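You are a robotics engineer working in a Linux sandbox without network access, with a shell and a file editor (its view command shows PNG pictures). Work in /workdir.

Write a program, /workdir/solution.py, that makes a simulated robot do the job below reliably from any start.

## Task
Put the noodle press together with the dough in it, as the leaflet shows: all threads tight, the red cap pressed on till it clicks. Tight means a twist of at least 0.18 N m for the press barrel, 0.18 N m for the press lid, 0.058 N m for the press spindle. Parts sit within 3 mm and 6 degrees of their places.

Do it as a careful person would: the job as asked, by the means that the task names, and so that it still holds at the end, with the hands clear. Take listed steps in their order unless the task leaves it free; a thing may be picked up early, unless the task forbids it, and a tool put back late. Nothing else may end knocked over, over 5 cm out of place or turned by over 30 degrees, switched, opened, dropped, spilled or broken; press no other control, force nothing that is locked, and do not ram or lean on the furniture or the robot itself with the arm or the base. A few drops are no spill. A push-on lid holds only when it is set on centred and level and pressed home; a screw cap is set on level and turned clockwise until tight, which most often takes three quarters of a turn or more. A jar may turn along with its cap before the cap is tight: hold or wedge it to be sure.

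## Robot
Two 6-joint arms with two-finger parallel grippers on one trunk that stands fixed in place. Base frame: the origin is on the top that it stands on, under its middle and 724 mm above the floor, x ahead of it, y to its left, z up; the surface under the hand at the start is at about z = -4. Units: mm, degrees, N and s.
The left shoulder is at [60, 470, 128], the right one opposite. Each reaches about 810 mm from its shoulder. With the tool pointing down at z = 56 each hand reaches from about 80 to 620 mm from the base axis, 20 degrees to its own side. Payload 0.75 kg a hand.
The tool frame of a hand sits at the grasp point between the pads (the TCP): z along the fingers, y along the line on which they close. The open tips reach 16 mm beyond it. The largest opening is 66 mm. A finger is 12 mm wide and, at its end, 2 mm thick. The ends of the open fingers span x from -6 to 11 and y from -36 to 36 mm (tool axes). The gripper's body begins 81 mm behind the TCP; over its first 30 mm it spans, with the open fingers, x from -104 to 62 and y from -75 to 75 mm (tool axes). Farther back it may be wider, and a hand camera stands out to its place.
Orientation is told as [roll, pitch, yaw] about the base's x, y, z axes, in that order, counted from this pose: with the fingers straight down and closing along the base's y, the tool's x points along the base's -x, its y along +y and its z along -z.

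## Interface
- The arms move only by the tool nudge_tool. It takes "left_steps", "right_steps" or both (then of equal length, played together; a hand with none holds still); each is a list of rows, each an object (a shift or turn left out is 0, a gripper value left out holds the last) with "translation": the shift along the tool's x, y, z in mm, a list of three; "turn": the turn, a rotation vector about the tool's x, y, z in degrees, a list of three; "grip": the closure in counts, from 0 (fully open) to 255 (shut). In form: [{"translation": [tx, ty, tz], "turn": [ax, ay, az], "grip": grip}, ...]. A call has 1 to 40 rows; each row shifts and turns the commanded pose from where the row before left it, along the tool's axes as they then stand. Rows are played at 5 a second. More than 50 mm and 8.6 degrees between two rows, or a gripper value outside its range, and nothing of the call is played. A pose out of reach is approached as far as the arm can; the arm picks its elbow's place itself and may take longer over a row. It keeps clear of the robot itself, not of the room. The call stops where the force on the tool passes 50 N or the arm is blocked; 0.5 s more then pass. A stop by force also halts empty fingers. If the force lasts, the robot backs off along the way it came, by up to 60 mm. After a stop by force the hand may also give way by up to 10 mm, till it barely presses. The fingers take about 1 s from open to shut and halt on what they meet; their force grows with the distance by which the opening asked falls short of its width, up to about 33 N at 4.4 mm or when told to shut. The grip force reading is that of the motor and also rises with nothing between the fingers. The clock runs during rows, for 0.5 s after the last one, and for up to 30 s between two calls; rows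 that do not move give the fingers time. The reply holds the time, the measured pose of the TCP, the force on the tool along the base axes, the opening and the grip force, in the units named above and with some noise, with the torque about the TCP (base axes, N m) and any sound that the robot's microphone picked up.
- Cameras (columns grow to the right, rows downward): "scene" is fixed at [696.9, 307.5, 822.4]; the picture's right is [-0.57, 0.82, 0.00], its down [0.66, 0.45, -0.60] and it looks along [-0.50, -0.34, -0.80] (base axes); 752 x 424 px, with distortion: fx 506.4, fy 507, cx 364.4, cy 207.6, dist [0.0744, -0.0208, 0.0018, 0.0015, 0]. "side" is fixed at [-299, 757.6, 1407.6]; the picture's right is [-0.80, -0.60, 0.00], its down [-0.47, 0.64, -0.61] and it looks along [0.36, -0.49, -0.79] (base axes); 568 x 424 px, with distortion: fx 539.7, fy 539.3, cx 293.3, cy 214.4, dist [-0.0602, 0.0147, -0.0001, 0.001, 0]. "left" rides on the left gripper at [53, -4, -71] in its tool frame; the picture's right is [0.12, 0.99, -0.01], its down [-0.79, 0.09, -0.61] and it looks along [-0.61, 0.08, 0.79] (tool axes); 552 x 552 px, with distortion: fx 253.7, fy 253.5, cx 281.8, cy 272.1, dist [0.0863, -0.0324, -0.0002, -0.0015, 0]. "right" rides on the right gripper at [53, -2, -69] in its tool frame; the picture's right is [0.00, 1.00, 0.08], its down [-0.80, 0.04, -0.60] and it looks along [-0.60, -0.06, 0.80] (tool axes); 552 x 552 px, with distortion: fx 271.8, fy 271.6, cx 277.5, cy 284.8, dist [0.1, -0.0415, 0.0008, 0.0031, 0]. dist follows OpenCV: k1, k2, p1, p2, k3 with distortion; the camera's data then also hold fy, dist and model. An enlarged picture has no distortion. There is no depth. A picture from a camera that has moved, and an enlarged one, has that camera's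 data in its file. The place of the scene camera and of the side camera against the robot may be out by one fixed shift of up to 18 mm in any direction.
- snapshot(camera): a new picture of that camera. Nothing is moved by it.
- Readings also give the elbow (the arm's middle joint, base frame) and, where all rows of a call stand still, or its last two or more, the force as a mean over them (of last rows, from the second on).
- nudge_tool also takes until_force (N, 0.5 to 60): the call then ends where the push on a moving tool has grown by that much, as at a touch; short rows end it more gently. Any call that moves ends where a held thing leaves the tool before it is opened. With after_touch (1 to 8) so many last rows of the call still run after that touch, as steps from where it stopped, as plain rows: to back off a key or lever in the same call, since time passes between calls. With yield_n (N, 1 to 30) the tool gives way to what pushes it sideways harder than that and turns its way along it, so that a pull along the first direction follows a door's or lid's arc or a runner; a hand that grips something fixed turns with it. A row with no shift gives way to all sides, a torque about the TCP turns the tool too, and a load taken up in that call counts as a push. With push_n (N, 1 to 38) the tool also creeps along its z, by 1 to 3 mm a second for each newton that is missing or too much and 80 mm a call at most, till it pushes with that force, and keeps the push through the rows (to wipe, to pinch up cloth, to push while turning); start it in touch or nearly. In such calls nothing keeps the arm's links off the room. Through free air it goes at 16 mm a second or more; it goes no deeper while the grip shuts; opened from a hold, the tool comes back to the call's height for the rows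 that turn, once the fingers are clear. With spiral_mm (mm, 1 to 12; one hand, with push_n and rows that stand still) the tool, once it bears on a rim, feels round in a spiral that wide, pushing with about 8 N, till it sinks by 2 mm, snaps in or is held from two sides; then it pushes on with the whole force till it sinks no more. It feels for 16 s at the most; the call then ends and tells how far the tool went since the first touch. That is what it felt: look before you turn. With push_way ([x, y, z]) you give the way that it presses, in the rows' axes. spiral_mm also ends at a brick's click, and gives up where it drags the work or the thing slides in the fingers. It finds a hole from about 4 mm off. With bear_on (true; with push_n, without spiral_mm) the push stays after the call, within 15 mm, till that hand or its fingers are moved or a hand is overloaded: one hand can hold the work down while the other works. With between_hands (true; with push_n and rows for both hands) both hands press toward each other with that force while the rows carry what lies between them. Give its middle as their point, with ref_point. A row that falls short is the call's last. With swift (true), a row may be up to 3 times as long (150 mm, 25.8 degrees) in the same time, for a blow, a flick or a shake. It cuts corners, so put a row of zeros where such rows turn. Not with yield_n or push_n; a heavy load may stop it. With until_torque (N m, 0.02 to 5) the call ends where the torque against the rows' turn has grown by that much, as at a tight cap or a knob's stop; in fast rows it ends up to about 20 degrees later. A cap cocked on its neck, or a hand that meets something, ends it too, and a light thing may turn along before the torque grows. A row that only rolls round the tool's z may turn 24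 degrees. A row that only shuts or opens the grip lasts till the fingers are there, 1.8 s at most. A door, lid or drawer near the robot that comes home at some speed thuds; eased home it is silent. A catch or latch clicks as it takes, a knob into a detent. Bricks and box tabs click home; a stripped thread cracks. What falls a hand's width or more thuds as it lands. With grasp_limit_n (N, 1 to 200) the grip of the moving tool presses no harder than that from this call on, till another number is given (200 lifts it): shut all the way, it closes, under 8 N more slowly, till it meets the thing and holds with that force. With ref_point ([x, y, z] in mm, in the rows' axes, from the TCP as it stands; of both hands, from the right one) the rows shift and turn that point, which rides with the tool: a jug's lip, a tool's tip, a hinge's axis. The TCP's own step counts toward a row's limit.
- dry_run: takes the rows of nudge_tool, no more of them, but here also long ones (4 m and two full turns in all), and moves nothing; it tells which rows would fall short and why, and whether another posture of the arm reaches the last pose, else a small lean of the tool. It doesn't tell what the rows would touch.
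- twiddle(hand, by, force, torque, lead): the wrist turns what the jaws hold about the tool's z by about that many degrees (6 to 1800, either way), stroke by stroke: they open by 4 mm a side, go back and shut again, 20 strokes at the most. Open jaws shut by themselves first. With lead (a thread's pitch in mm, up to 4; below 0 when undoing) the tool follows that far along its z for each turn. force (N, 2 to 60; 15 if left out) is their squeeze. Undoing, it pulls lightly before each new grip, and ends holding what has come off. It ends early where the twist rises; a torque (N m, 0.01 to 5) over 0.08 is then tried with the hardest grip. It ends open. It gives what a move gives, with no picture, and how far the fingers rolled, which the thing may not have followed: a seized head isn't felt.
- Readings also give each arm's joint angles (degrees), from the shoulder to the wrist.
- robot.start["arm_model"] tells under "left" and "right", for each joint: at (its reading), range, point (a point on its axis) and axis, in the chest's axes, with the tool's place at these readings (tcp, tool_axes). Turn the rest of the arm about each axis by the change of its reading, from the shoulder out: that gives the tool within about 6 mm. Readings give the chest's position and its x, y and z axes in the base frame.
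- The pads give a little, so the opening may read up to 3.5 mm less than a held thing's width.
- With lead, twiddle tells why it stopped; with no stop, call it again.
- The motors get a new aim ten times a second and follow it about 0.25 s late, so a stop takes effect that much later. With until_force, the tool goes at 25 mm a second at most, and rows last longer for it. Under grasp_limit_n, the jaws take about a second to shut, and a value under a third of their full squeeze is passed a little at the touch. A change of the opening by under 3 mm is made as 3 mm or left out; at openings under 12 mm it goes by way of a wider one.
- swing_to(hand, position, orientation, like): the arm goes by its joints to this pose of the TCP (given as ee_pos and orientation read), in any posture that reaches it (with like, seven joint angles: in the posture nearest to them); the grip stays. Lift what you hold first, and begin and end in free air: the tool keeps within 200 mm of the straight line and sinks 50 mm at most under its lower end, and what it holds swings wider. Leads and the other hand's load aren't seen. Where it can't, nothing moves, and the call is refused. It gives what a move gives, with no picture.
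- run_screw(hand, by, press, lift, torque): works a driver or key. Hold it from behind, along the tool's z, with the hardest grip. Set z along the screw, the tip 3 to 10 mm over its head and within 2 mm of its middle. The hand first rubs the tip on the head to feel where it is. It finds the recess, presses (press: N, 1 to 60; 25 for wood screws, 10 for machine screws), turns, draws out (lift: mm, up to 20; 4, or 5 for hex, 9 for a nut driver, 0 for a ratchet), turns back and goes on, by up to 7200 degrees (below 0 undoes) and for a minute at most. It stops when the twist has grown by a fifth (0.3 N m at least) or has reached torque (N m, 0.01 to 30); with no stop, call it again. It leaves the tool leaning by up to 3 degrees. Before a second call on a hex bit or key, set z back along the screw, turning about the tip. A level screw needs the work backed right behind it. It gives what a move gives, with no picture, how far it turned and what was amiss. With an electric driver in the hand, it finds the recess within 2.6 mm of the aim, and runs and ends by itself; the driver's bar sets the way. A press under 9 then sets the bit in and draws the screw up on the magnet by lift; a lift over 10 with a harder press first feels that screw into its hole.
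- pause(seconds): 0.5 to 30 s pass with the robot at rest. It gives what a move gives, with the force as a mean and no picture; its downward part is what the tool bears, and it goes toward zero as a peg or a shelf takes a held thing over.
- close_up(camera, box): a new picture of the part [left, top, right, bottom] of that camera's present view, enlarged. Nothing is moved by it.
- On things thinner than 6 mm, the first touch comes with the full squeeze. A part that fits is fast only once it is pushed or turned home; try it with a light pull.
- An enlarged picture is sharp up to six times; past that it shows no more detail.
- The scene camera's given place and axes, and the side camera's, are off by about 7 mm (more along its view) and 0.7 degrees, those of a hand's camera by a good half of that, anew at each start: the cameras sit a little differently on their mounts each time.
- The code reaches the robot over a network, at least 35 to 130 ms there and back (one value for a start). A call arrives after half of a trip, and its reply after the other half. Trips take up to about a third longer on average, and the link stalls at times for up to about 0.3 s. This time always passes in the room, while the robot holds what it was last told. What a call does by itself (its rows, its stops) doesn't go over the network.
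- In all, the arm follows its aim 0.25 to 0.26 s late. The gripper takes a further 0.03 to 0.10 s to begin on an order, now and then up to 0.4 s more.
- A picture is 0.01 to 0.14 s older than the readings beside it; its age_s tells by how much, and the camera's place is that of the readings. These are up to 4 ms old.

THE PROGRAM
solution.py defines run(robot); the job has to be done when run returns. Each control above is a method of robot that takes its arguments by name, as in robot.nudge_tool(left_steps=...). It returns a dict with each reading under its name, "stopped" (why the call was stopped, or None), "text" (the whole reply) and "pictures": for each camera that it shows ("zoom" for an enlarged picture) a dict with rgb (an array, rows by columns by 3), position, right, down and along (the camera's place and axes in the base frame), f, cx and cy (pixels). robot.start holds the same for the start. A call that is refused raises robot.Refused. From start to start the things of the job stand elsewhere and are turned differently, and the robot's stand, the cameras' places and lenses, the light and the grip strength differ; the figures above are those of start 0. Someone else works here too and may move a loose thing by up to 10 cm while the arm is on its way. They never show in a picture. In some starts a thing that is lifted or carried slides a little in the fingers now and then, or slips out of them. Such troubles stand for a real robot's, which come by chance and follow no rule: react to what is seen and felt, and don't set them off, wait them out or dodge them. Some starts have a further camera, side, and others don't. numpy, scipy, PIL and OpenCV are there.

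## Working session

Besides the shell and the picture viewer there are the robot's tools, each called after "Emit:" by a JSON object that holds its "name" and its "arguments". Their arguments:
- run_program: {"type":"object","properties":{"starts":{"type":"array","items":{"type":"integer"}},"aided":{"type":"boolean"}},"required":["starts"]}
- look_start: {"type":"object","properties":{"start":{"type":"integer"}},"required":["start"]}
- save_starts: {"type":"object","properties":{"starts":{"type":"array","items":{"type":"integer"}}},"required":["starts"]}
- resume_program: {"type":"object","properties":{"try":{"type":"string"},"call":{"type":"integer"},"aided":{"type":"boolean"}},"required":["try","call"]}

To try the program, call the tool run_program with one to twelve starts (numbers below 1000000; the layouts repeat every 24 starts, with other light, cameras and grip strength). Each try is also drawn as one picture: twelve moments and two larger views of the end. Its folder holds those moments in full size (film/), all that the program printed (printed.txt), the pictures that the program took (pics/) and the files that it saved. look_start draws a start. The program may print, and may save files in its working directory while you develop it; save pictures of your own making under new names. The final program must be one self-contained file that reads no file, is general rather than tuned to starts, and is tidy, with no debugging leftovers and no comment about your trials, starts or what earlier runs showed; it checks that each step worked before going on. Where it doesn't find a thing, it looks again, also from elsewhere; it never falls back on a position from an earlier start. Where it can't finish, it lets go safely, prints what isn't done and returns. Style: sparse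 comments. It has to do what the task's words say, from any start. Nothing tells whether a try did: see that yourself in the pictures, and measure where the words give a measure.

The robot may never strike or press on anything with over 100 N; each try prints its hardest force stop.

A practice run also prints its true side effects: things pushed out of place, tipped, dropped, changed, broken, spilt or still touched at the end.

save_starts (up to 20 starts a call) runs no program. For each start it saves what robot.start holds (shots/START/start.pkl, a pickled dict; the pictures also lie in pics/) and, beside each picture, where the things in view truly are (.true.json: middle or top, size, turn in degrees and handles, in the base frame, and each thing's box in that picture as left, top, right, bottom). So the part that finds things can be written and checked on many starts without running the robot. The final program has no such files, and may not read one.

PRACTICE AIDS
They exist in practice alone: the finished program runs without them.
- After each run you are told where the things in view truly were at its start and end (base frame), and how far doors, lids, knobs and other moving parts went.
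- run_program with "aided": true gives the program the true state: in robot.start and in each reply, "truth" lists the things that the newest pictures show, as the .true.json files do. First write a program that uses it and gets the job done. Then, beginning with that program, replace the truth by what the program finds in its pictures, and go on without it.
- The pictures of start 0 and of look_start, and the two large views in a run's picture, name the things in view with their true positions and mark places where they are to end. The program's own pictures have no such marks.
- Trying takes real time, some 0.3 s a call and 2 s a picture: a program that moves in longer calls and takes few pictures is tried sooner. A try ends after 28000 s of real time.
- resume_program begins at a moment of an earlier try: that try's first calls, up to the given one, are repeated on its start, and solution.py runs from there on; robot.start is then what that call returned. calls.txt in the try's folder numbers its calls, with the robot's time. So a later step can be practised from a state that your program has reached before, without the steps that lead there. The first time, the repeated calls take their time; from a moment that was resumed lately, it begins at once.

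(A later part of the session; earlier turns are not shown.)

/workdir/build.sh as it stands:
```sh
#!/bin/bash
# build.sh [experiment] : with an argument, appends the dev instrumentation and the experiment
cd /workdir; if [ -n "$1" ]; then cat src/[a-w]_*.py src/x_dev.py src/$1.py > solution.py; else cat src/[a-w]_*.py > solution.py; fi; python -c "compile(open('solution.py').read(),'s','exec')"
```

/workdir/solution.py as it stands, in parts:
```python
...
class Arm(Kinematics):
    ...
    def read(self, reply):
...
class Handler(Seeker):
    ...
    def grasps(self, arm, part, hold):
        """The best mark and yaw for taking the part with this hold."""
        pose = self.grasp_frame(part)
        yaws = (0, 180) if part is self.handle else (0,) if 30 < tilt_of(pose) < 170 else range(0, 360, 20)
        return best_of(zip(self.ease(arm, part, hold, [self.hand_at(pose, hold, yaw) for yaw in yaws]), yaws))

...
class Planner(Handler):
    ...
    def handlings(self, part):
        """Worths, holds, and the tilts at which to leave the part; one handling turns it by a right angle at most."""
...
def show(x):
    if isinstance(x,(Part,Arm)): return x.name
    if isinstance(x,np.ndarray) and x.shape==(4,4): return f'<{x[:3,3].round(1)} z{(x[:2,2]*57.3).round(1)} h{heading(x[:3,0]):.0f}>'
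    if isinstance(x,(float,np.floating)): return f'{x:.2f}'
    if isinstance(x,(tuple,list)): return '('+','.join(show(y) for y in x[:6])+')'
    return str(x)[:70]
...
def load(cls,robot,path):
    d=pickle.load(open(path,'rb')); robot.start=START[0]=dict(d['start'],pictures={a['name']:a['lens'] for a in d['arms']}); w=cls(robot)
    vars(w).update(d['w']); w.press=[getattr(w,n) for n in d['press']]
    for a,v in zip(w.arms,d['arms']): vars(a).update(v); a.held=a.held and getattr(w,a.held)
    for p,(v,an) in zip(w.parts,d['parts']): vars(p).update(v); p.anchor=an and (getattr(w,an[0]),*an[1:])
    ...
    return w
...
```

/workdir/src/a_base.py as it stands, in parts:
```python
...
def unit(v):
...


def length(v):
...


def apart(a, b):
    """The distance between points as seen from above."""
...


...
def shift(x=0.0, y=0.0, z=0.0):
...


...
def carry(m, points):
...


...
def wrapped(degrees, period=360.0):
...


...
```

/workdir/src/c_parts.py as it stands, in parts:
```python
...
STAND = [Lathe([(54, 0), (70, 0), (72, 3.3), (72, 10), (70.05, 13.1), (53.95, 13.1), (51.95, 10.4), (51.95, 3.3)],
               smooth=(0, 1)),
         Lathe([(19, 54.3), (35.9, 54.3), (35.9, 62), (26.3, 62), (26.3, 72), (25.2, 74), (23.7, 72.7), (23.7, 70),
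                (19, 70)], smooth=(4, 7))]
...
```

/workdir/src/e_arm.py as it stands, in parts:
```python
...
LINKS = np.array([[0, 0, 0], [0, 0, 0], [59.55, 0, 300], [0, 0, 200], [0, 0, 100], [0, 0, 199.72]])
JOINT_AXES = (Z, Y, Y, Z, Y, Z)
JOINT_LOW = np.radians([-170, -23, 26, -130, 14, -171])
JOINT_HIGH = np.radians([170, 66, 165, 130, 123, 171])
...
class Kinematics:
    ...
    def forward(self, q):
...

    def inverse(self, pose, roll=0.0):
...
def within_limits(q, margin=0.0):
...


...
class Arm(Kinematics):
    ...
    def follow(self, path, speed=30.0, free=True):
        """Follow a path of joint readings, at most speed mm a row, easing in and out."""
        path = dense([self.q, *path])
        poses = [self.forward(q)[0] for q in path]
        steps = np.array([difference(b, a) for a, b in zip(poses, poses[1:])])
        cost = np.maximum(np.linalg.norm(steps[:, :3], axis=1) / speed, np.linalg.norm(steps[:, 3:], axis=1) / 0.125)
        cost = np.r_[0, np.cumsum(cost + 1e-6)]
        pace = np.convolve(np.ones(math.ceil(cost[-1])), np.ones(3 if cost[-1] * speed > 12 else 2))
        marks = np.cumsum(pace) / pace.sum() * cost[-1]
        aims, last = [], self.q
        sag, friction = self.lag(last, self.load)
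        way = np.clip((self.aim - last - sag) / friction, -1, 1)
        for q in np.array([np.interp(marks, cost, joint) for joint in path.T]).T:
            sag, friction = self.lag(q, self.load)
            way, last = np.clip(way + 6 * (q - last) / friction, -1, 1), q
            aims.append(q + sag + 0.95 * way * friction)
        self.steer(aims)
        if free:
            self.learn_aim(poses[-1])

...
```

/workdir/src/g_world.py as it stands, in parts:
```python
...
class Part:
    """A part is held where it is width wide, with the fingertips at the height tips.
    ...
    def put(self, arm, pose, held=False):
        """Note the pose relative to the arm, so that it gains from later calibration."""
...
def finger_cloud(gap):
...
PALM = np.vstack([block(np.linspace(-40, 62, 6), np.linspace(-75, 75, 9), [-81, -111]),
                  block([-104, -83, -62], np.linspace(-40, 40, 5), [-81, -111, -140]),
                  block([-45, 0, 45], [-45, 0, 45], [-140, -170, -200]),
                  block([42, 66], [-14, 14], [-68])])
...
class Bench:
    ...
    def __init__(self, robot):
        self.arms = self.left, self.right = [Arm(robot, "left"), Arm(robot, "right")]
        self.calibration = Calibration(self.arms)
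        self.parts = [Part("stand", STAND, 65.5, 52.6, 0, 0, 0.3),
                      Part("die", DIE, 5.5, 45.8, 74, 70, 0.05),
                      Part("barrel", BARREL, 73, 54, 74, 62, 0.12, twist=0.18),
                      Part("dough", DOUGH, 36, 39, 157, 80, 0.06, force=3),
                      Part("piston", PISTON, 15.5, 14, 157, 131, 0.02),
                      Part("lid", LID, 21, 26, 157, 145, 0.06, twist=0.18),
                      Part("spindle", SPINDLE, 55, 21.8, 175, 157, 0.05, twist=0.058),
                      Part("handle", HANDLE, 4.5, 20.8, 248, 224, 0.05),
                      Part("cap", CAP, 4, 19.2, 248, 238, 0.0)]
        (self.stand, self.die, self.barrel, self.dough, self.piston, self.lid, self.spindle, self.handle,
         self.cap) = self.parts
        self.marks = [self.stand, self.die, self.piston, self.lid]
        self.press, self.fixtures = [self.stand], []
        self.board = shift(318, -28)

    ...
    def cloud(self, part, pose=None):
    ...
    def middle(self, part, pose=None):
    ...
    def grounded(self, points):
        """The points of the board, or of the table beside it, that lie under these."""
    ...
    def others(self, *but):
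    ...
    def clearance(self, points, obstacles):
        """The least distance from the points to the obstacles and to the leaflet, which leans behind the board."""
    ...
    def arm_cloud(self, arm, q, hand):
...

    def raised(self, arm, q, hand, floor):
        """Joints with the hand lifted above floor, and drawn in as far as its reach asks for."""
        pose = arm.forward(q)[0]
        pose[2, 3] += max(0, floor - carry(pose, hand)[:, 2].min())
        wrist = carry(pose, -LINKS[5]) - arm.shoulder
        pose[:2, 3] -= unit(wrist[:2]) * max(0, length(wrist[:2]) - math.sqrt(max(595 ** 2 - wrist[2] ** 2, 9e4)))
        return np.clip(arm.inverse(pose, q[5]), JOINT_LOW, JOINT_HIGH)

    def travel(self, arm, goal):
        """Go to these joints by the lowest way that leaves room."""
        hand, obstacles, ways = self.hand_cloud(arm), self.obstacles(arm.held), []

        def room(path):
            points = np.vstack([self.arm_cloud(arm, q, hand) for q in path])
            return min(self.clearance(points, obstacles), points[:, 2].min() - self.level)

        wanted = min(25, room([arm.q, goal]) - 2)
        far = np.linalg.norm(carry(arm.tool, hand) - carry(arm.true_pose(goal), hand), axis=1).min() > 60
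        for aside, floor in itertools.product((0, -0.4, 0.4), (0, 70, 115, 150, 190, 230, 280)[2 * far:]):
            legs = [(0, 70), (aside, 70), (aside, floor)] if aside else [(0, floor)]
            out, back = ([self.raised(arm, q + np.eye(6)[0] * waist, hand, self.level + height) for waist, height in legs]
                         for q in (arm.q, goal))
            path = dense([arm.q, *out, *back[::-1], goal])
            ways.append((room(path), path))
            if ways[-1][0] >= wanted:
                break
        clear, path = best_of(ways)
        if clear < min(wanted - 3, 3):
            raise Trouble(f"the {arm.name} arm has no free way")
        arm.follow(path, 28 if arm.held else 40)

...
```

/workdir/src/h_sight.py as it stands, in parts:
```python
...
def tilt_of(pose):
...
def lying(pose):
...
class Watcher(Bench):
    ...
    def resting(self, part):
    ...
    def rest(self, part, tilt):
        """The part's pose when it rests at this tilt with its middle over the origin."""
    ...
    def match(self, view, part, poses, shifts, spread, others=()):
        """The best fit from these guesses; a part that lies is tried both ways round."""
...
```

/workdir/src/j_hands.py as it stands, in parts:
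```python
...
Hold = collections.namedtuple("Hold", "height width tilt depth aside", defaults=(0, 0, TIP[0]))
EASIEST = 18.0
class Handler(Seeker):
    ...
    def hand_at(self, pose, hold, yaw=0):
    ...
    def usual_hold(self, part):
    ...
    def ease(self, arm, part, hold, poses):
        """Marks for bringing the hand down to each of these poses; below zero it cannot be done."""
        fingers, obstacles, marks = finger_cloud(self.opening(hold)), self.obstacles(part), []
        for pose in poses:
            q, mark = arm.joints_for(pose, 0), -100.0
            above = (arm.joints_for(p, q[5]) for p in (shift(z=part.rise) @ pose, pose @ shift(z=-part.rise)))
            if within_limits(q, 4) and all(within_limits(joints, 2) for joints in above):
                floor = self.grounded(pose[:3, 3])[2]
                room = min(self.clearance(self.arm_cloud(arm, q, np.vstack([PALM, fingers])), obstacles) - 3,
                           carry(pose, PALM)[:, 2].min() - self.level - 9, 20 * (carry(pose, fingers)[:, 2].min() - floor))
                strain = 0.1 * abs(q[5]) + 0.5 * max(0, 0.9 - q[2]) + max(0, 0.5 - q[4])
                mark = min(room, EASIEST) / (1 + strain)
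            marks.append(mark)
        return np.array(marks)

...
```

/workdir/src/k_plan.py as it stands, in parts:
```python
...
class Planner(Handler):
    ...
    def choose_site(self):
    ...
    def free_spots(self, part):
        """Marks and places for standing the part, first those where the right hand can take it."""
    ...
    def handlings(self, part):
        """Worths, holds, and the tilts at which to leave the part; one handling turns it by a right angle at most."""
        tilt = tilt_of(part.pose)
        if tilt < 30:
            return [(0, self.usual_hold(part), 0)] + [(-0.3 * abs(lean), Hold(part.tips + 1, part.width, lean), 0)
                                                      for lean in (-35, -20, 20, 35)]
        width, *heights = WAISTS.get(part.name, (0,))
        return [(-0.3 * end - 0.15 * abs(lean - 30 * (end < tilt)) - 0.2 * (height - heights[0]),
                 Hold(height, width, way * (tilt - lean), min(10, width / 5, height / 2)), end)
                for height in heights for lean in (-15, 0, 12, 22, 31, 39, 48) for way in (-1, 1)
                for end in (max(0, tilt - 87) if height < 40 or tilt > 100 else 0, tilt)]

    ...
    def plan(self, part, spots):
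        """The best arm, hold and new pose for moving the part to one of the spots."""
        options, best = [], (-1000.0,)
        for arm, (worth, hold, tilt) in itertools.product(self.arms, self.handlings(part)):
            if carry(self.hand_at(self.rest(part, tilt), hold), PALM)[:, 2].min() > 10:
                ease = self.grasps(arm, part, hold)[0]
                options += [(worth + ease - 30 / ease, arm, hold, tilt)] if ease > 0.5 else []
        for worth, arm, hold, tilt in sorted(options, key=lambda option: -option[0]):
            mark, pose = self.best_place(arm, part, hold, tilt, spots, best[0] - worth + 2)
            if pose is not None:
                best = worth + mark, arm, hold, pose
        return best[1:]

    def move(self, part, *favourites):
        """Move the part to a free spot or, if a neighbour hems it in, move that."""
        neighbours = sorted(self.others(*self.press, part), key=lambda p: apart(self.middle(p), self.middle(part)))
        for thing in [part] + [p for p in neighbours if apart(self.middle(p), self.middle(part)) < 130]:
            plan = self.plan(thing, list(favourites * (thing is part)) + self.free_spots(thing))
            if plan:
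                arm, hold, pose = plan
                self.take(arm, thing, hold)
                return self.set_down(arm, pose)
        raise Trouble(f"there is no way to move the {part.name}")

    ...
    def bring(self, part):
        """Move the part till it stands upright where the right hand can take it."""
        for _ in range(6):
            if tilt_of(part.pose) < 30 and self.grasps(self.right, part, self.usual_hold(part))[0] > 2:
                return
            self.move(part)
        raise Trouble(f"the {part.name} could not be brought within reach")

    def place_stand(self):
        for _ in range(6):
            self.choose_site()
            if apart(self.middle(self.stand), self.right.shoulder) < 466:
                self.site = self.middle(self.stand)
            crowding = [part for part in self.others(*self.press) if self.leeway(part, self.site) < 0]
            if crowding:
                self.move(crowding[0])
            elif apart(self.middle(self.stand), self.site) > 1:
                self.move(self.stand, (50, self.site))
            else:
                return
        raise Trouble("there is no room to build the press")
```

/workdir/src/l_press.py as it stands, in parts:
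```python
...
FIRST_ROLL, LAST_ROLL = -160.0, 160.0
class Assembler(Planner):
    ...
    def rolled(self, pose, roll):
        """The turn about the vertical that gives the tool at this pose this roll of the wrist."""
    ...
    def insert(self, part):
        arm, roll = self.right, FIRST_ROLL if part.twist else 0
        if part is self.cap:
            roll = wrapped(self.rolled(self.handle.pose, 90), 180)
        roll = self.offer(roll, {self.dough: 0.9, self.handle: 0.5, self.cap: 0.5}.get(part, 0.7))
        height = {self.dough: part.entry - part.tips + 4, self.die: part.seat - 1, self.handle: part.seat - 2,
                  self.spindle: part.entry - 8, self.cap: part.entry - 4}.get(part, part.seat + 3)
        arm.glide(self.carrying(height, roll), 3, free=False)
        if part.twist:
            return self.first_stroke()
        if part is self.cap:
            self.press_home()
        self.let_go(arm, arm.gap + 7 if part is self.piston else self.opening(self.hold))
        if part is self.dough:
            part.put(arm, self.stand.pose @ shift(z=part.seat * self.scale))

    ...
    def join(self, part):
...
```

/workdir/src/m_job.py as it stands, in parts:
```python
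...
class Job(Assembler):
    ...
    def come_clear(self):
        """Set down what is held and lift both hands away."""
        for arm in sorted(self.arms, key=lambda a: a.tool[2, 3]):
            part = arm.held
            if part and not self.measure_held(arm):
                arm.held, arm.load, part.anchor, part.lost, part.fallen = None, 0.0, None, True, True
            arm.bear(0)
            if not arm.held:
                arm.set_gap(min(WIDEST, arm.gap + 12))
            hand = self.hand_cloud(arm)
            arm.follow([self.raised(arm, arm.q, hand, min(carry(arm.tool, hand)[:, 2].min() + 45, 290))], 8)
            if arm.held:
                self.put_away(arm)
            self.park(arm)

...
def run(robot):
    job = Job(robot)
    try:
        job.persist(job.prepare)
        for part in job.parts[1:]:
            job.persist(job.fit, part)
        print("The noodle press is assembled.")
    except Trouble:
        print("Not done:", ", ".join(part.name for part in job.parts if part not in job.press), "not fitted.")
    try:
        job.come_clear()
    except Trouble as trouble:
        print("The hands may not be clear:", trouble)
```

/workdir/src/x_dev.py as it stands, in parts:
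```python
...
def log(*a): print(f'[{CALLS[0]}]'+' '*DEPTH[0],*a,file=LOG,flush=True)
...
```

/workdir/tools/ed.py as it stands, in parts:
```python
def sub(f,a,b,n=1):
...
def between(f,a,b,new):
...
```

```bash
cd /workdir && cat tools/p1.py tools/p.sh; cat tools/truth.py; cat tools/ed.py
```

```text
"""planner on a fake robot"""
from s3 import *
from truth import truth
class Fake:
    def __init__(s,k): s.start=pickle.load(open(f'/workdir/shots/{k}/start.pkl','rb'))
def follow(a,path,speed=0,free=True):
    for q in path:
        if not within_limits(q,-1): OUT.append(f'LIMIT{np.degrees(q).round()}'); break
    a.q=a.aim=np.array(path[-1])
Arm.follow=follow; Arm.bear=lambda a,f:None
def set_gap(a,g,f=0): a.gap=g or CUR[0]-1.5
Arm.set_gap=set_gap
CUR=[0,0]; OUT=[]
class P(Job):
    def locate(s,a,p,r=0): p.fallen=False; return True
    def measure_held(s,a): return True
    def locate_press(s,*a): return True
    def take(s,a,p,h): CUR[0]=h.width*s.scale; OUT.append(f'{a.name[0].upper()}:{p.name[:4]}'+(f'/{h.tilt:.0f}'+f'h{h.height}'*(p is s.barrel) if h.tilt else '')+(f'!{s.grasps(a,p,h)[0]:.0f}' if s.grasps(a,p,h)[0]<8 else '')); super().take(a,p,h)
    def set_down(s,a,spot,*k): OUT[-1]+='>(%.0f,%.0f)'%tuple(spot[:2,3])+('t%.0f'%tilt_of(spot))*(tilt_of(spot)>1); super().set_down(a,spot,*k)
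    def first_stroke(s): s.let_go(s.right,66)
    def screw(s,p): pass
    def tighten(s,*a): pass
    def press_home(s): s.clicked=True
    def seated(s,p): return True
def setup(k,jolt=None):
    w=P(Fake(k)); T=truth(k); c=w.calibration; c.scale=T['beech board']['size'][0]/820; c.board=T['noodle press stand']['foot_top_z'][0]; c.count=lambda a:9
    b=T['beech board']; w.board=shift(*b['centre'][:2])@turn(Z,b['yaw']+90)
    for p in w.parts: p.put(w.left,truepose(T,p,c.scale,c.board)); p.lost=False
    for a in w.arms: a.q=REST*[a.side,1,1,1,1,1]
    w.fixtures = [carry(w.spindle.pose, ring(40, 0, 12)), carry(w.handle.pose, ring(50, 0, 12))]
    return w
if __name__=='__main__':
  for k in map(int,sys.argv[1:]):
    w=setup(k); OUT.clear(); t=time.time()
    try:
        for p in w.parts[1:]: w.fit(p)
        w.come_clear()
    except Trouble as e: OUT.append('!!! '+str(e))
    print(k,*[o for o in OUT if len(o)>6],round(time.time()-t),flush=True)
cd /workdir/tools; export OMP_NUM_THREADS=1; (python $1 $(seq 0 11) >/tmp/a 2>&1 & python $1 $(seq 12 23) >/tmp/b 2>&1; wait; cat /tmp/a /tmp/b)
import json,glob
def truth(s):
    t={}
    for k in (s%24,s%24+24):
        for f in glob.glob(f'/workdir/shots/{k}/pics/*.true.json'):
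            for th in json.load(open(f))['things']: t[th['name']]=th
    return t
def sub(f,a,b,n=1):
    f='/workdir/src/'+f+'.py'; s=open(f).read(); assert a in s,(f,a); open(f,'w').write(s.replace(a,b) if n==0 else s.replace(a,b,n))
def between(f,a,b,new):
    f='/workdir/src/'+f+'.py'; s=open(f).read(); i=s.index(a); j=s.index(b,i+1) if b else len(s); open(f,'w').write(s[:i]+new+s[j:])
```

```bash
cd /workdir
sed -n 1,30p tools/s3.py; cat > tools/q1.py <<'E'
import sys,os; os.chdir('/tmp'); src=open('/workdir/solution.py').read(); exec(src)
class F: pass
w=load(Job,F(),'/workdir/runs/024_start66/state_ready.pkl')
print(w.level,w.scale)
for p in w.parts: print(p.name,show(p.pose))
for a in w.arms:
    for worth,hold,tilt in w.handlings(w.cap): print(a.name,hold,w.grasps(a,w.cap,hold))
E
python tools/q1.py
```

```text
from s2 import *
import time,sys,os
def bench(cls,scale=.955,level=7.):
    w=cls.__new__(cls); w.parts=parts()
    for p in w.parts: setattr(w,p.name,p)
    w.calibration=Calibration([]); w.calibration.scale=scale; w.calibration.board=level; w.board=shift(318,-28); w.press=[w.stand]; return w
if __name__=='__main__':
  R=[]
  for s in map(int,sys.argv[2:]):
    V,scale,level,T=survey(s,False); w=bench(Seeker); V=[v for k,v in enumerate(V) if (k%3==0)!=bool(os.environ.get('TILES'))]; t=time.time(); M=[w.tint_map(v) for v in V]
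    for n in TINTS:
        p=getattr(w,n); m=w.middle(p,truepose(T,p,scale,level))
        for k,(v,c) in enumerate(zip(V,M)):
            for *f,pose in w.candidates(v,c,p):
                e=length((w.middle(p,v.good@inv(v.pose)@pose)-m)[:2]); R.append((s,n,k,e,*f,pose))
                if e<35: cv2.fillConvexPoly(c,cv2.convexHull(np.int32(v.project(w.cloud(p,pose)))),(0,0,0))
    print(s,time.time()-t)
  pickle.dump(R,open(sys.argv[1],'wb'))
13.051624007688135 0.940119908500915
stand <[299.2  11.5  13.3] z[ 0.5 -0.3] h0>
die <[186.  227.5  15. ] z[-0.9 -2.2] h-0>
barrel <[260.2 131.3  41.4] z[53.7 19.9] h21>
dough <[438.7 339.5  13.9] z[-0.4  0.5] h0>
piston <[251.4 207.4  14.9] z[-2.5 -0.2] h-0>
lid <[ 467.1 -107.4    7.5] z[0.5 0.3] h0>
spindle <[ 422.7 -217.7   12.9] z[-0.5  0.4] h-2>
handle <[ 315.3 -230.1   18.4] z[0.2 0. ] h81>
cap <[ 267.8 -190.6    9.1] z[-1.7 -0.1] h-0>
left Hold(height=4, width=19.2, tilt=0, depth=0, aside=np.float64(3.0)) (np.float64(-100.0), 0)
left Hold(height=5, width=19.2, tilt=-35, depth=0, aside=np.float64(3.0)) (np.float64(-52.17012531870765), 80)
left Hold(height=5, width=19.2, tilt=-20, depth=0, aside=np.float64(3.0)) (np.float64(-100.0), 0)
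left Hold(height=5, width=19.2, tilt=20, depth=0, aside=np.float64(3.0)) (np.float64(-100.0), 0)
left Hold(height=5, width=19.2, tilt=35, depth=0, aside=np.float64(3.0)) (np.float64(-33.073121400199646), 140)
right Hold(height=4, width=19.2, tilt=0, depth=0, aside=np.float64(3.0)) (np.float64(-11.634145763201134), 260)
right Hold(height=5, width=19.2, tilt=-35, depth=0, aside=np.float64(3.0)) (np.float64(-49.07002913019156), 80)
right Hold(height=5, width=19.2, tilt=-20, depth=0, aside=np.float64(3.0)) (np.float64(-28.43261231290694), 80)
right Hold(height=5, width=19.2, tilt=20, depth=0, aside=np.float64(3.0)) (np.float64(-19.437966207252288), 240)
right Hold(height=5, width=19.2, tilt=35, depth=0, aside=np.float64(3.0)) (np.float64(-37.45051045687741), 260)
```

```bash
cd /workdir && cp -r src bak/src1 && cat > /tmp/e.py <<'E'
import sys; sys.path.insert(0,'/workdir/tools')
from ed import *
sub('e_arm','JOINT_LOW = np.radians([-170, -23, 26,','JOINT_LOW = np.radians([-170, -23, 34,')
sub('e_arm','''        cost = np.r_[0, np.cumsum(cost + 1e-6)]
''','''        cost = np.r_[0, np.cumsum(np.maximum(cost, abs(np.diff(path[:, 2])) / 0.12) + 1e-6)]
''')
sub('g_world','Part("stand", STAND, 65.5, 52.6, 0, 0, 0.3)','Part("stand", STAND, 65.5, 52.6, 0, 0, 0.5)')
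between('g_world','    def raised(','    def travel(','''    def raised(self, arm, q, hand, floor):
        """Joints with the hand lifted above floor, and drawn in so that the elbow stays bent."""
        pose = arm.forward(q)[0]
        far = max(578 - 30 * arm.load, length(carry(pose, -LINKS[5]) - arm.shoulder))
        pose[2, 3] += max(0, floor - carry(pose, hand)[:, 2].min())
        wrist = carry(pose, -LINKS[5]) - arm.shoulder
        pose[:2, 3] -= unit(wrist[:2]) * max(0, length(wrist[:2]) - math.sqrt(max(far ** 2 - wrist[2] ** 2, 9e4)))
        return np.clip(arm.inverse(pose, q[5]), JOINT_LOW, JOINT_HIGH)

''')
sub('g_world','itertools.product((0, -0.4, 0.4),','itertools.product((0, -0.2, 0.2, -0.4, 0.4),')
between('j_hands','            if within_limits(q, 4) and','            marks.append','''            if within_limits(q, 5) and all(within_limits(p, 3) and p[2] > 1.7 * part.mass for p in above):
                tips = carry(pose, fingers)
                room = min(self.clearance(self.arm_cloud(arm, q, np.vstack([PALM, fingers])), obstacles) - 3,
                           carry(pose, PALM)[:, 2].min() - self.level - 9,
                           20 * ((tips - self.grounded(tips))[:, 2].min() + 7))
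                strain = 0.1 * abs(q[5]) + 2 * max(0, 0.95 - q[2]) + max(0, 0.5 - q[4])
                mark = min(room, EASIEST) / (1 + strain)
''')
between('k_plan','            return [(0, self.usual_hold','        width, *heights','''            return [(-0.25 * abs(lean), Hold(part.tips + abs(lean) / 20, part.width, lean), 0)
                    for lean in (-45, -32, -20, 20, 32, 45)] + [(0, self.usual_hold(part), 0)]
''')
sub('k_plan','''            if carry(self.hand_at(self.rest(part, tilt), hold), PALM)[:, 2].min() > 10:
''','''            hands = [self.hand_at(self.rest(part, each), hold) for each in (tilt_of(self.resting(part)), tilt)]
            if all(carry(h, PALM)[:, 2].min() > 10 and carry(h, finger_cloud(0))[:, 2].min() > 1 for h in hands):
''')
between('k_plan','        neighbours = sorted','            if plan:','''        middle = self.middle(part)
        near = [thing for thing in self.others(*self.press, part) if apart(self.middle(thing), middle) < 130]
        for thing in [part] + sorted(near, key=lambda neighbour: apart(self.middle(neighbour), middle)):
            spots = [spot for spot in self.free_spots(thing) if thing is part or apart(spot[1], middle) > 135]
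            plan = not thing.lost and self.plan(thing, list(favourites * (thing is part)) + spots)
''')
sub('k_plan','''            if crowding:
''','''            if lying(self.barrel.pose) and not self.barrel.lost:
                self.move(self.barrel)
            elif crowding:
''')
sub('k_plan','''        for _ in range(6):
            self.choose_site()''','''        for _ in range(9):
            self.choose_site()''')
sub('m_job','''                arm.held, arm.load, part.anchor, part.lost, part.fallen = None, 0.0, None, True, True
''','''                part.put(arm, shift(z=self.level - self.cloud(part)[:, 2].min()) @ part.pose)
                arm.held, arm.load, part.lost, part.fallen = None, 0.0, True, True
''')
s=open('/workdir/tools/p1.py').read()
s=s.replace("    a.q=a.aim=np.array(path[-1])","    m=np.degrees(min(q[2] for q in path)); ELB[a.held.name[:3] if a.held else '-']=round(min(ELB.get(a.held.name[:3] if a.held else '-',99),m))\n    a.q=a.aim=np.array(path[-1])").replace("CUR=[0,0];","CUR=[0,0]; ELB={};").replace("OUT.clear();","OUT.clear(); ELB.clear();").replace("round(time.time()-t),flush","'d%.0f'%apart(w.site,w.right.shoulder),*[f'{n}{e}' for n,e in ELB.items() if e<44 or n=='sta'],round(time.time()-t),flush")
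open('/workdir/tools/p1.py','w').write(s)
E
python /tmp/e.py && ./build.sh xx && head -5 tools/s2.py && bash tools/p.sh p1.py
```

```text
from s1 import *
class W(Bench):
    def __init__(s): pass
import types
def parts():
0 L:barr/-62h50>(235,40) R:die>(423,-357) R:stan>(293,-76) L:doug>(223,60) L:pist>(253,72) L:lid>(264,53) d458 -37 sta61 pis39 han35 9
1 L:barr/-62h50>(259,-100) R:doug>(258,-200) R:stan/-20>(417,-186) L:die>(236,49) L:pist>(236,49) d456 sta56 han37 4
2 L:barr/-81h72>(267,33) R:stan>(267,-107) L:die/-20>(407,-47) L:doug/-20>(257,43) L:pist>(257,43) L:cap>(217,53) d418 -42 sta55 7
3 L:barr/-54h72!4>(236,38) R:stan/-20>(238,-102) L:die/-20>(367,-20) L:doug>(216,47) L:pist>(216,47) d409 sta57 3
4 L:barr/45h72>(415,-67) R:cap>(340,-343) L:stan/-20>(253,-88) L:die>(241,63) L:doug>(231,63) L:pist>(241,63) d428 -41 sta55 dou43 19
5 L:barr/-93h50>(331,152)t93 L:barr/-93h50>(331,152)t93 L:barr/-93h50>(331,152)t93 L:barr/-93h50>(331,152)t93 L:barr/-93h50>(331,152)t93 L:barr/-93h50>(331,152)t93 L:barr/-93h50>(331,152)t93 L:barr/-93h50>(331,152)t93 L:barr/-93h50>(331,152)t93 !!! there is no room to build the press d460 90
6 L:barr/-71h60>(256,-113) R:stan>(388,-156) L:doug>(251,-23) L:pist>(252,-33) R:lid!5 L:cap>(242,-34) d454 -43 sta55 han35 cap43 6
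7 L:barr/-63h50!8>(211,-215) R:cap>(443,-341) L:stan/-20>(248,-84) L:die>(246,66) L:doug>(246,66) L:pist>(226,65) d429 -37 sta55 dou40 9
8 L:barr/-71h60>(213,35) R:stan>(373,-137) L:die/-20>(345,12) L:doug>(277,-22) L:pist>(205,15) LIMIT[ 47.  32.  32.   0. 116.  -0.] d457 -40 sta55 han32 cap38 5
9 L:barr/-71h60>(247,10) R:stan>(327,-125) L:die>(368,-2) L:doug>(238,-1) L:pist>(238,-1) d436 sta50 5
10 L:barr/93h50>(370,-15)t93 L:barr/-62h50>(352,-16) R:cap>(310,-334) L:stan/20>(207,-76) L:doug>(343,4) L:pist>(208,74) d420 -42 sta54 5
11 L:barr/-54h72>(409,-139) L:stan>(229,-47) L:die>(368,17) L:doug>(346,-0) L:pist>(368,17) L:cap>(387,5) d456 -37 sta50 die38 pis39 han36 cap40 19
12 L:barr/93h50>(413,218)t93 L:barr/-54h50>(256,-179) R:cap/20>(354,-386) R:stan>(242,-50) L:die>(349,24) L:pist>(349,24) d458 -37 sta65 die39 pis39 han36 15
13 L:barr/-71h72>(418,-81) R:stan/-20>(279,-106) L:die>(294,45) L:doug>(294,45) L:pist>(294,45) d425 -37 sta55 dou40 pis43 7
14 L:barr/-93h50>(275,-31)t93 R:barr/-62h50>(233,-56) R:lid>(428,-370) R:stan/-20>(352,-119) L:doug>(224,-26) L:pist>(234,-16) d457 sta55 han38 5
15 L:barr/-93h50>(361,298)t93 L:barr/-71h50>(219,-48) R:lid>(334,-340) R:stan/-20>(368,-131) L:doug>(220,-18) L:pist>(220,-18) d458 -42 sta60 han34 7
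16 L:barr/93h50>(303,269)t93 L:barr/-54h50>(416,-147) R:die>(251,19) R:cap>(374,-352) R:stan/-32>(262,-110) d412 -37 sta55 dou40 16
17 L:barr/-68h60>(288,-49) R:stan/-20>(390,-157) L:die>(256,71) L:doug>(278,-29) L:lid>(237,0) LIMIT[ 43.  31.  32.  -0. 119.   0.] d455 -39 sta55 die40 han30 cap41 5
18 L:barr/-54h60>(382,-134) R:cap>(385,-325) R:stan>(266,-88) L:die>(227,58) L:doug>(227,58) L:pist>(227,58) d434 sta52 20
19 L:barr/-81h72>(252,-90) R:doug>(266,-180) R:stan/-20>(396,-173) L:die>(265,41) L:pist>(269,-39) d449 sta60 han41 6
20 L:barr/-71h72>(206,40) L:stan/-20>(195,-101) L:doug>(165,47) L:pist>(175,48) R:hand!4 L:cap>(152,86) d393 sta55 5
21 L:barr/93h50>(456,197)t93 L:barr/93h50>(456,197)t93 L:barr/93h50>(456,197)t93 L:barr/93h50>(456,197)t93 L:barr/93h50>(456,197)t93 L:barr/93h50>(456,197)t93 L:barr/93h50>(456,197)t93 L:barr/93h50>(456,197)t93 L:barr/93h50>(456,197)t93 !!! there is no room to build the press d451 141
22 L:barr/-93h50>(355,306)t93 L:barr/-93h50>(355,306)t93 L:barr/-93h50>(355,306)t93 L:barr/-93h50>(355,306)t93 L:barr/-93h50>(355,306)t93 L:barr/-93h50>(355,306)t93 L:barr/-93h50>(355,306)t93 L:barr/-93h50>(355,306)t93 L:barr/-93h50>(355,306)t93 !!! there is no room to build the press d407 74
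23 L:barr/105h50>(451,118)t90 L:barr/-59h50>(255,-30) R:stan>(422,-193) L:die/-20>(365,-22) L:doug>(275,-40) L:pist>(265,-40) d456 sta55 han37 5
```

```bash
cd /workdir && cat > /tmp/e.py <<'E'
import sys; sys.path.insert(0,'/workdir/tools')
from ed import *
sub('k_plan','[(-0.3 * end','[(-0.7 * end')
sub('l_press','''        arm, roll = self.right, FIRST_ROLL if part.twist else 0
        if part is self.cap:
            roll = wrapped(self.rolled(self.handle.pose, 90), 180)
''','''        arm, roll = self.right, FIRST_ROLL if part.twist else 115 * (part is self.handle)
        if part is self.cap:
            roll = np.clip(wrapped(180 + wrapped(self.rolled(self.handle.pose, 90), 180)), -155, 155)
''')
E
python /tmp/e.py && ./build.sh xx && bash tools/p.sh p1.py; cat tools/mont.py; grep -n 'offer\|SEAT\|fit [a-z]*$' runs/024_start63/log.txt | cut -c1-110
```

```text
0 L:barr/-62h50>(235,40) R:die>(423,-357) R:stan>(293,-76) L:doug>(223,60) L:pist>(253,72) L:lid>(264,53) d458 -37 sta61 pis39 8
1 L:barr/-62h50>(259,-100) R:doug>(258,-200) R:stan/-20>(417,-186) L:die>(236,49) L:pist>(236,49) d456 sta56 3
2 L:barr/-81h72>(267,33) R:stan>(267,-107) L:die/-20>(407,-47) L:doug/-20>(257,43) L:pist>(257,43) L:cap>(217,53) d418 -42 sta55 7
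3 L:barr/-54h72!4>(236,38) R:stan/-20>(238,-102) L:die/-20>(367,-20) L:doug>(216,47) L:pist>(216,47) d409 sta57 3
4 L:barr/45h72>(415,-67) R:cap>(340,-343) L:stan/-20>(253,-88) L:die>(241,63) L:doug>(231,63) L:pist>(241,63) d428 -41 sta55 dou43 19
5 L:barr/-62h50>(376,152) R:die>(378,-339) R:stan/-20>(277,-85) L:barr>(241,36) L:doug>(282,45) L:pist>(263,65) R:cap/-20>(368,-338) d442 -38 sta55 dou43 pis39 13
6 L:barr/-71h60>(256,-113) R:stan>(388,-156) L:doug>(251,-23) L:pist>(252,-33) R:lid!5 L:cap>(242,-34) d454 sta55 6
7 L:barr/-63h50!8>(211,-215) R:cap>(443,-341) L:stan/-20>(248,-84) L:die>(246,66) L:doug>(246,66) L:pist>(226,65) d429 -37 sta55 dou40 10
8 L:barr/-71h60>(213,35) R:stan>(373,-137) L:die/-20>(345,12) L:doug>(277,-22) L:pist>(205,15) d457 -42 sta55 6
9 L:barr/-71h60>(247,10) R:stan>(327,-125) L:die>(368,-2) L:doug>(238,-1) L:pist>(238,-1) d436 sta50 6
10 L:barr/93h50>(370,-15)t93 L:barr/-62h50>(352,-16) R:cap>(310,-334) L:stan/20>(207,-76) L:doug>(343,4) L:pist>(208,74) d420 -42 sta54 6
11 L:barr/-54h72>(409,-139) L:stan>(229,-47) L:die>(368,17) L:doug>(346,-0) L:pist>(368,17) L:cap>(387,5) d456 -37 sta50 die38 pis39 cap40 20
12 L:barr/93h50>(413,218)t93 L:barr/-54h50>(256,-179) R:cap/20>(354,-386) R:stan>(242,-50) L:die>(349,24) L:pist>(349,24) d458 -37 sta65 die39 pis39 14
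13 L:barr/-71h72>(418,-81) R:stan/-20>(279,-106) L:die>(294,45) L:doug>(294,45) L:pist>(294,45) d425 -37 sta55 dou40 pis43 7
14 L:barr/54h50!3>(234,-46) R:lid>(428,-370) R:stan/-20>(352,-119) L:doug>(224,-26) L:pist>(234,-16) d457 sta55 4
15 L:barr/-93h50>(361,298)t93 L:barr/-71h50>(219,-48) R:lid>(334,-340) R:stan/-20>(368,-131) L:doug>(220,-18) L:pist>(220,-18) d458 -42 sta60 7
16 L:barr/93h50>(303,269)t93 L:barr/-54h50>(416,-147) R:die>(251,19) R:cap>(374,-352) R:stan/-32>(262,-110) d412 -37 sta55 dou40 16
17 L:barr/-68h60>(288,-49) R:stan/-20>(390,-157) L:die>(256,71) L:doug>(278,-29) L:lid>(237,0) d455 -39 sta55 die40 5
18 L:barr/-54h60>(382,-134) R:cap>(385,-325) R:stan>(266,-88) L:die>(227,58) L:doug>(227,58) L:pist>(227,58) d434 sta52 21
19 L:barr/-81h72>(252,-90) R:doug>(266,-180) R:stan/-20>(396,-173) L:die>(265,41) L:pist>(269,-39) d449 sta60 6
20 L:barr/-71h72>(206,40) L:stan/-20>(195,-101) L:doug>(165,47) L:pist>(175,48) R:hand!4 L:cap>(152,86) d393 sta55 5
21 L:barr/-71h72>(434,236) R:cap>(312,-343) R:stan>(225,-71) L:die>(223,81) L:barr>(335,6) L:doug>(365,3) L:pist>(347,25) d432 -37 sta53 die38 dou41 pis40 12
22 L:barr/-62h50>(402,306) R:stan/-20>(273,-123) L:die>(347,17) L:barr>(328,4) L:doug>(358,8) d407 -38 sta55 dou41 16
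23 L:barr/105h50>(451,118)t90 L:barr/-59h50>(255,-30) R:stan>(422,-193) L:die/-20>(365,-22) L:doug>(275,-40) L:pist>(265,-40) d456 sta55 5
import sys, cv2, numpy as np
def mont(ims, cols, out, scale=1.0, labels=None):
    ims=[cv2.imread(i) if isinstance(i,str) else i for i in ims]
    if scale!=1: ims=[cv2.resize(i,None,fx=scale,fy=scale,interpolation=cv2.INTER_AREA if scale<1 else cv2.INTER_CUBIC) for i in ims]
    h=max(i.shape[0] for i in ims); w=max(i.shape[1] for i in ims)
    rows=(len(ims)+cols-1)//cols
    M=np.zeros((rows*h,cols*w,3),np.uint8)
    for k,i in enumerate(ims):
        r,c=divmod(k,cols); M[r*h:r*h+i.shape[0],c*w:c*w+i.shape[1]]=i
        if labels: cv2.putText(M,str(labels[k]),(c*w+4,r*h+16),0,0.5,(0,255,255),1)
    cv2.imwrite(out,M)
if __name__=='__main__':
    out,cols,scale=sys.argv[1],int(sys.argv[2]),float(sys.argv[3])
    fs=sys.argv[4:]
    mont(fs,cols,out,scale,['/'.join(f.split('/')[-3:]) for f in fs])
66:[67] fit die
107:[98] fit die
202:[166] fit die
250:[193]   offer 0 0.70
271:[202]    -> offer 0
284:[208]   SEAT die [-0.65 -0.46  0.61] across 0.50 along -0.88 tilt 0.3
288:[209] fit barrel
325:[242] fit barrel
415:[286]   offer -160.00 0.70
432:[293]    -> offer -160.00
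489:[330]   SEAT barrel [-0.3  -0.36  0.15] across 0.40 along -0.29 tilt 0.1
493:[331] fit dough
540:[361]   offer 0 0.90
557:[368]    -> offer 0
571:[374]   SEAT dough [ 0.51  0.3  -0.06] across 0.55 along 0.22 tilt 0.0
575:[375] fit piston
620:[403]   offer 0 0.70
641:[412]    -> offer 0
655:[418]   SEAT piston [-0.19 -0.55 -1.18] across 0.95 along 0.91 tilt 0.2
659:[419] fit lid
674:[427]   offer -160.00 0.70
695:[436]    -> offer -160.00
765:[485]   SEAT lid [-0.01  0.02  0.23] across 0.11 along -0.20 tilt 0.3
769:[486] fit spindle
785:[494]   offer -160.00 0.70
806:[503]    -> offer -160.00
875:[545]   SEAT spindle [ 0.4  -0.65 -2.19] across 0.02 along 2.32 tilt 0.4
879:[546] fit handle
901:[558]   offer 0 0.50
926:[569]    -> offer -14.13
940:[575]   SEAT handle [-0.16  0.15 -0.19] across 0.23 along 0.18 tilt 0.2
944:[576] fit cap
959:[584]   offer 76.04 0.50
976:[591]    -> offer 76.04
995:[601]   SEAT cap [-0.8   0.69  3.25] across 0.12 along -3.42 tilt 0.0
```

```bash
cd /workdir && cat > tools/rs.py <<'E'
"""rs.py RUN : one summary block per start"""
import sys,glob,re
for d in sorted(glob.glob(f'/workdir/runs/{sys.argv[1]}*')):
    try: L=open(d+'/log.txt').read().split('\n')
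    except OSError: print(d,'no log'); continue
    s=int(re.findall(r'start(\d+)',d)[0]); P=open(d+'/printed.txt').read()
    seats=[l.split()[2] for l in L if ' TT ' in l]
    T=open(d+'/calls.txt').read().strip().split('\n')[-1].split()
    print(f'== {s} (L{s%24})','OK' if 'is assembled' in P else 'FAIL after '+str(seats[-1:]),T[0],'calls',T[1],'s')
    last=None; ctx=''; n=0
    for l in L:
        m=re.match(r'\[(\d+)\]\s*(.*)',l)
        if not m:
            if 'Error' in l: print('   ',l[:150])
            continue
        c,t=m.groups()
        if t.startswith(('take','set_down','insert','screw','tighten','come_clear','survey','look_on')): ctx=' '.join(t.split('<')[0].split('(')[0].split()[:3])
        if t.startswith('take'): thing=t.split()[2]
        if t.startswith('set_down'): ctx+=' '+thing
        if t.startswith('!!') and (c,t)!=last:
            last=c,t; n+=1
            if n<=8: print('   ',c,ctx,'|',re.sub(r'the \w+ arm was stopped: stopped in | \(\w+ hand\)| \(the readings.*|; the commanded.*','',t[3:]))
        if t.startswith('##') and 'heard' in t and 'snap' not in t and 'left the tool' not in t: print('   ',c,ctx,'|',t[3:60])
E
python tools/rs.py 024_start63
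```

```text
== 63 (L15) OK 610 calls 1172.1 s
    77 set_down right lid | row 6: the held thing left the tool
    132 set_down right stand | row 6: the force on the tool passed its limit at 50 N
    221 set_down left barrel | row 8: the held thing left the tool
```

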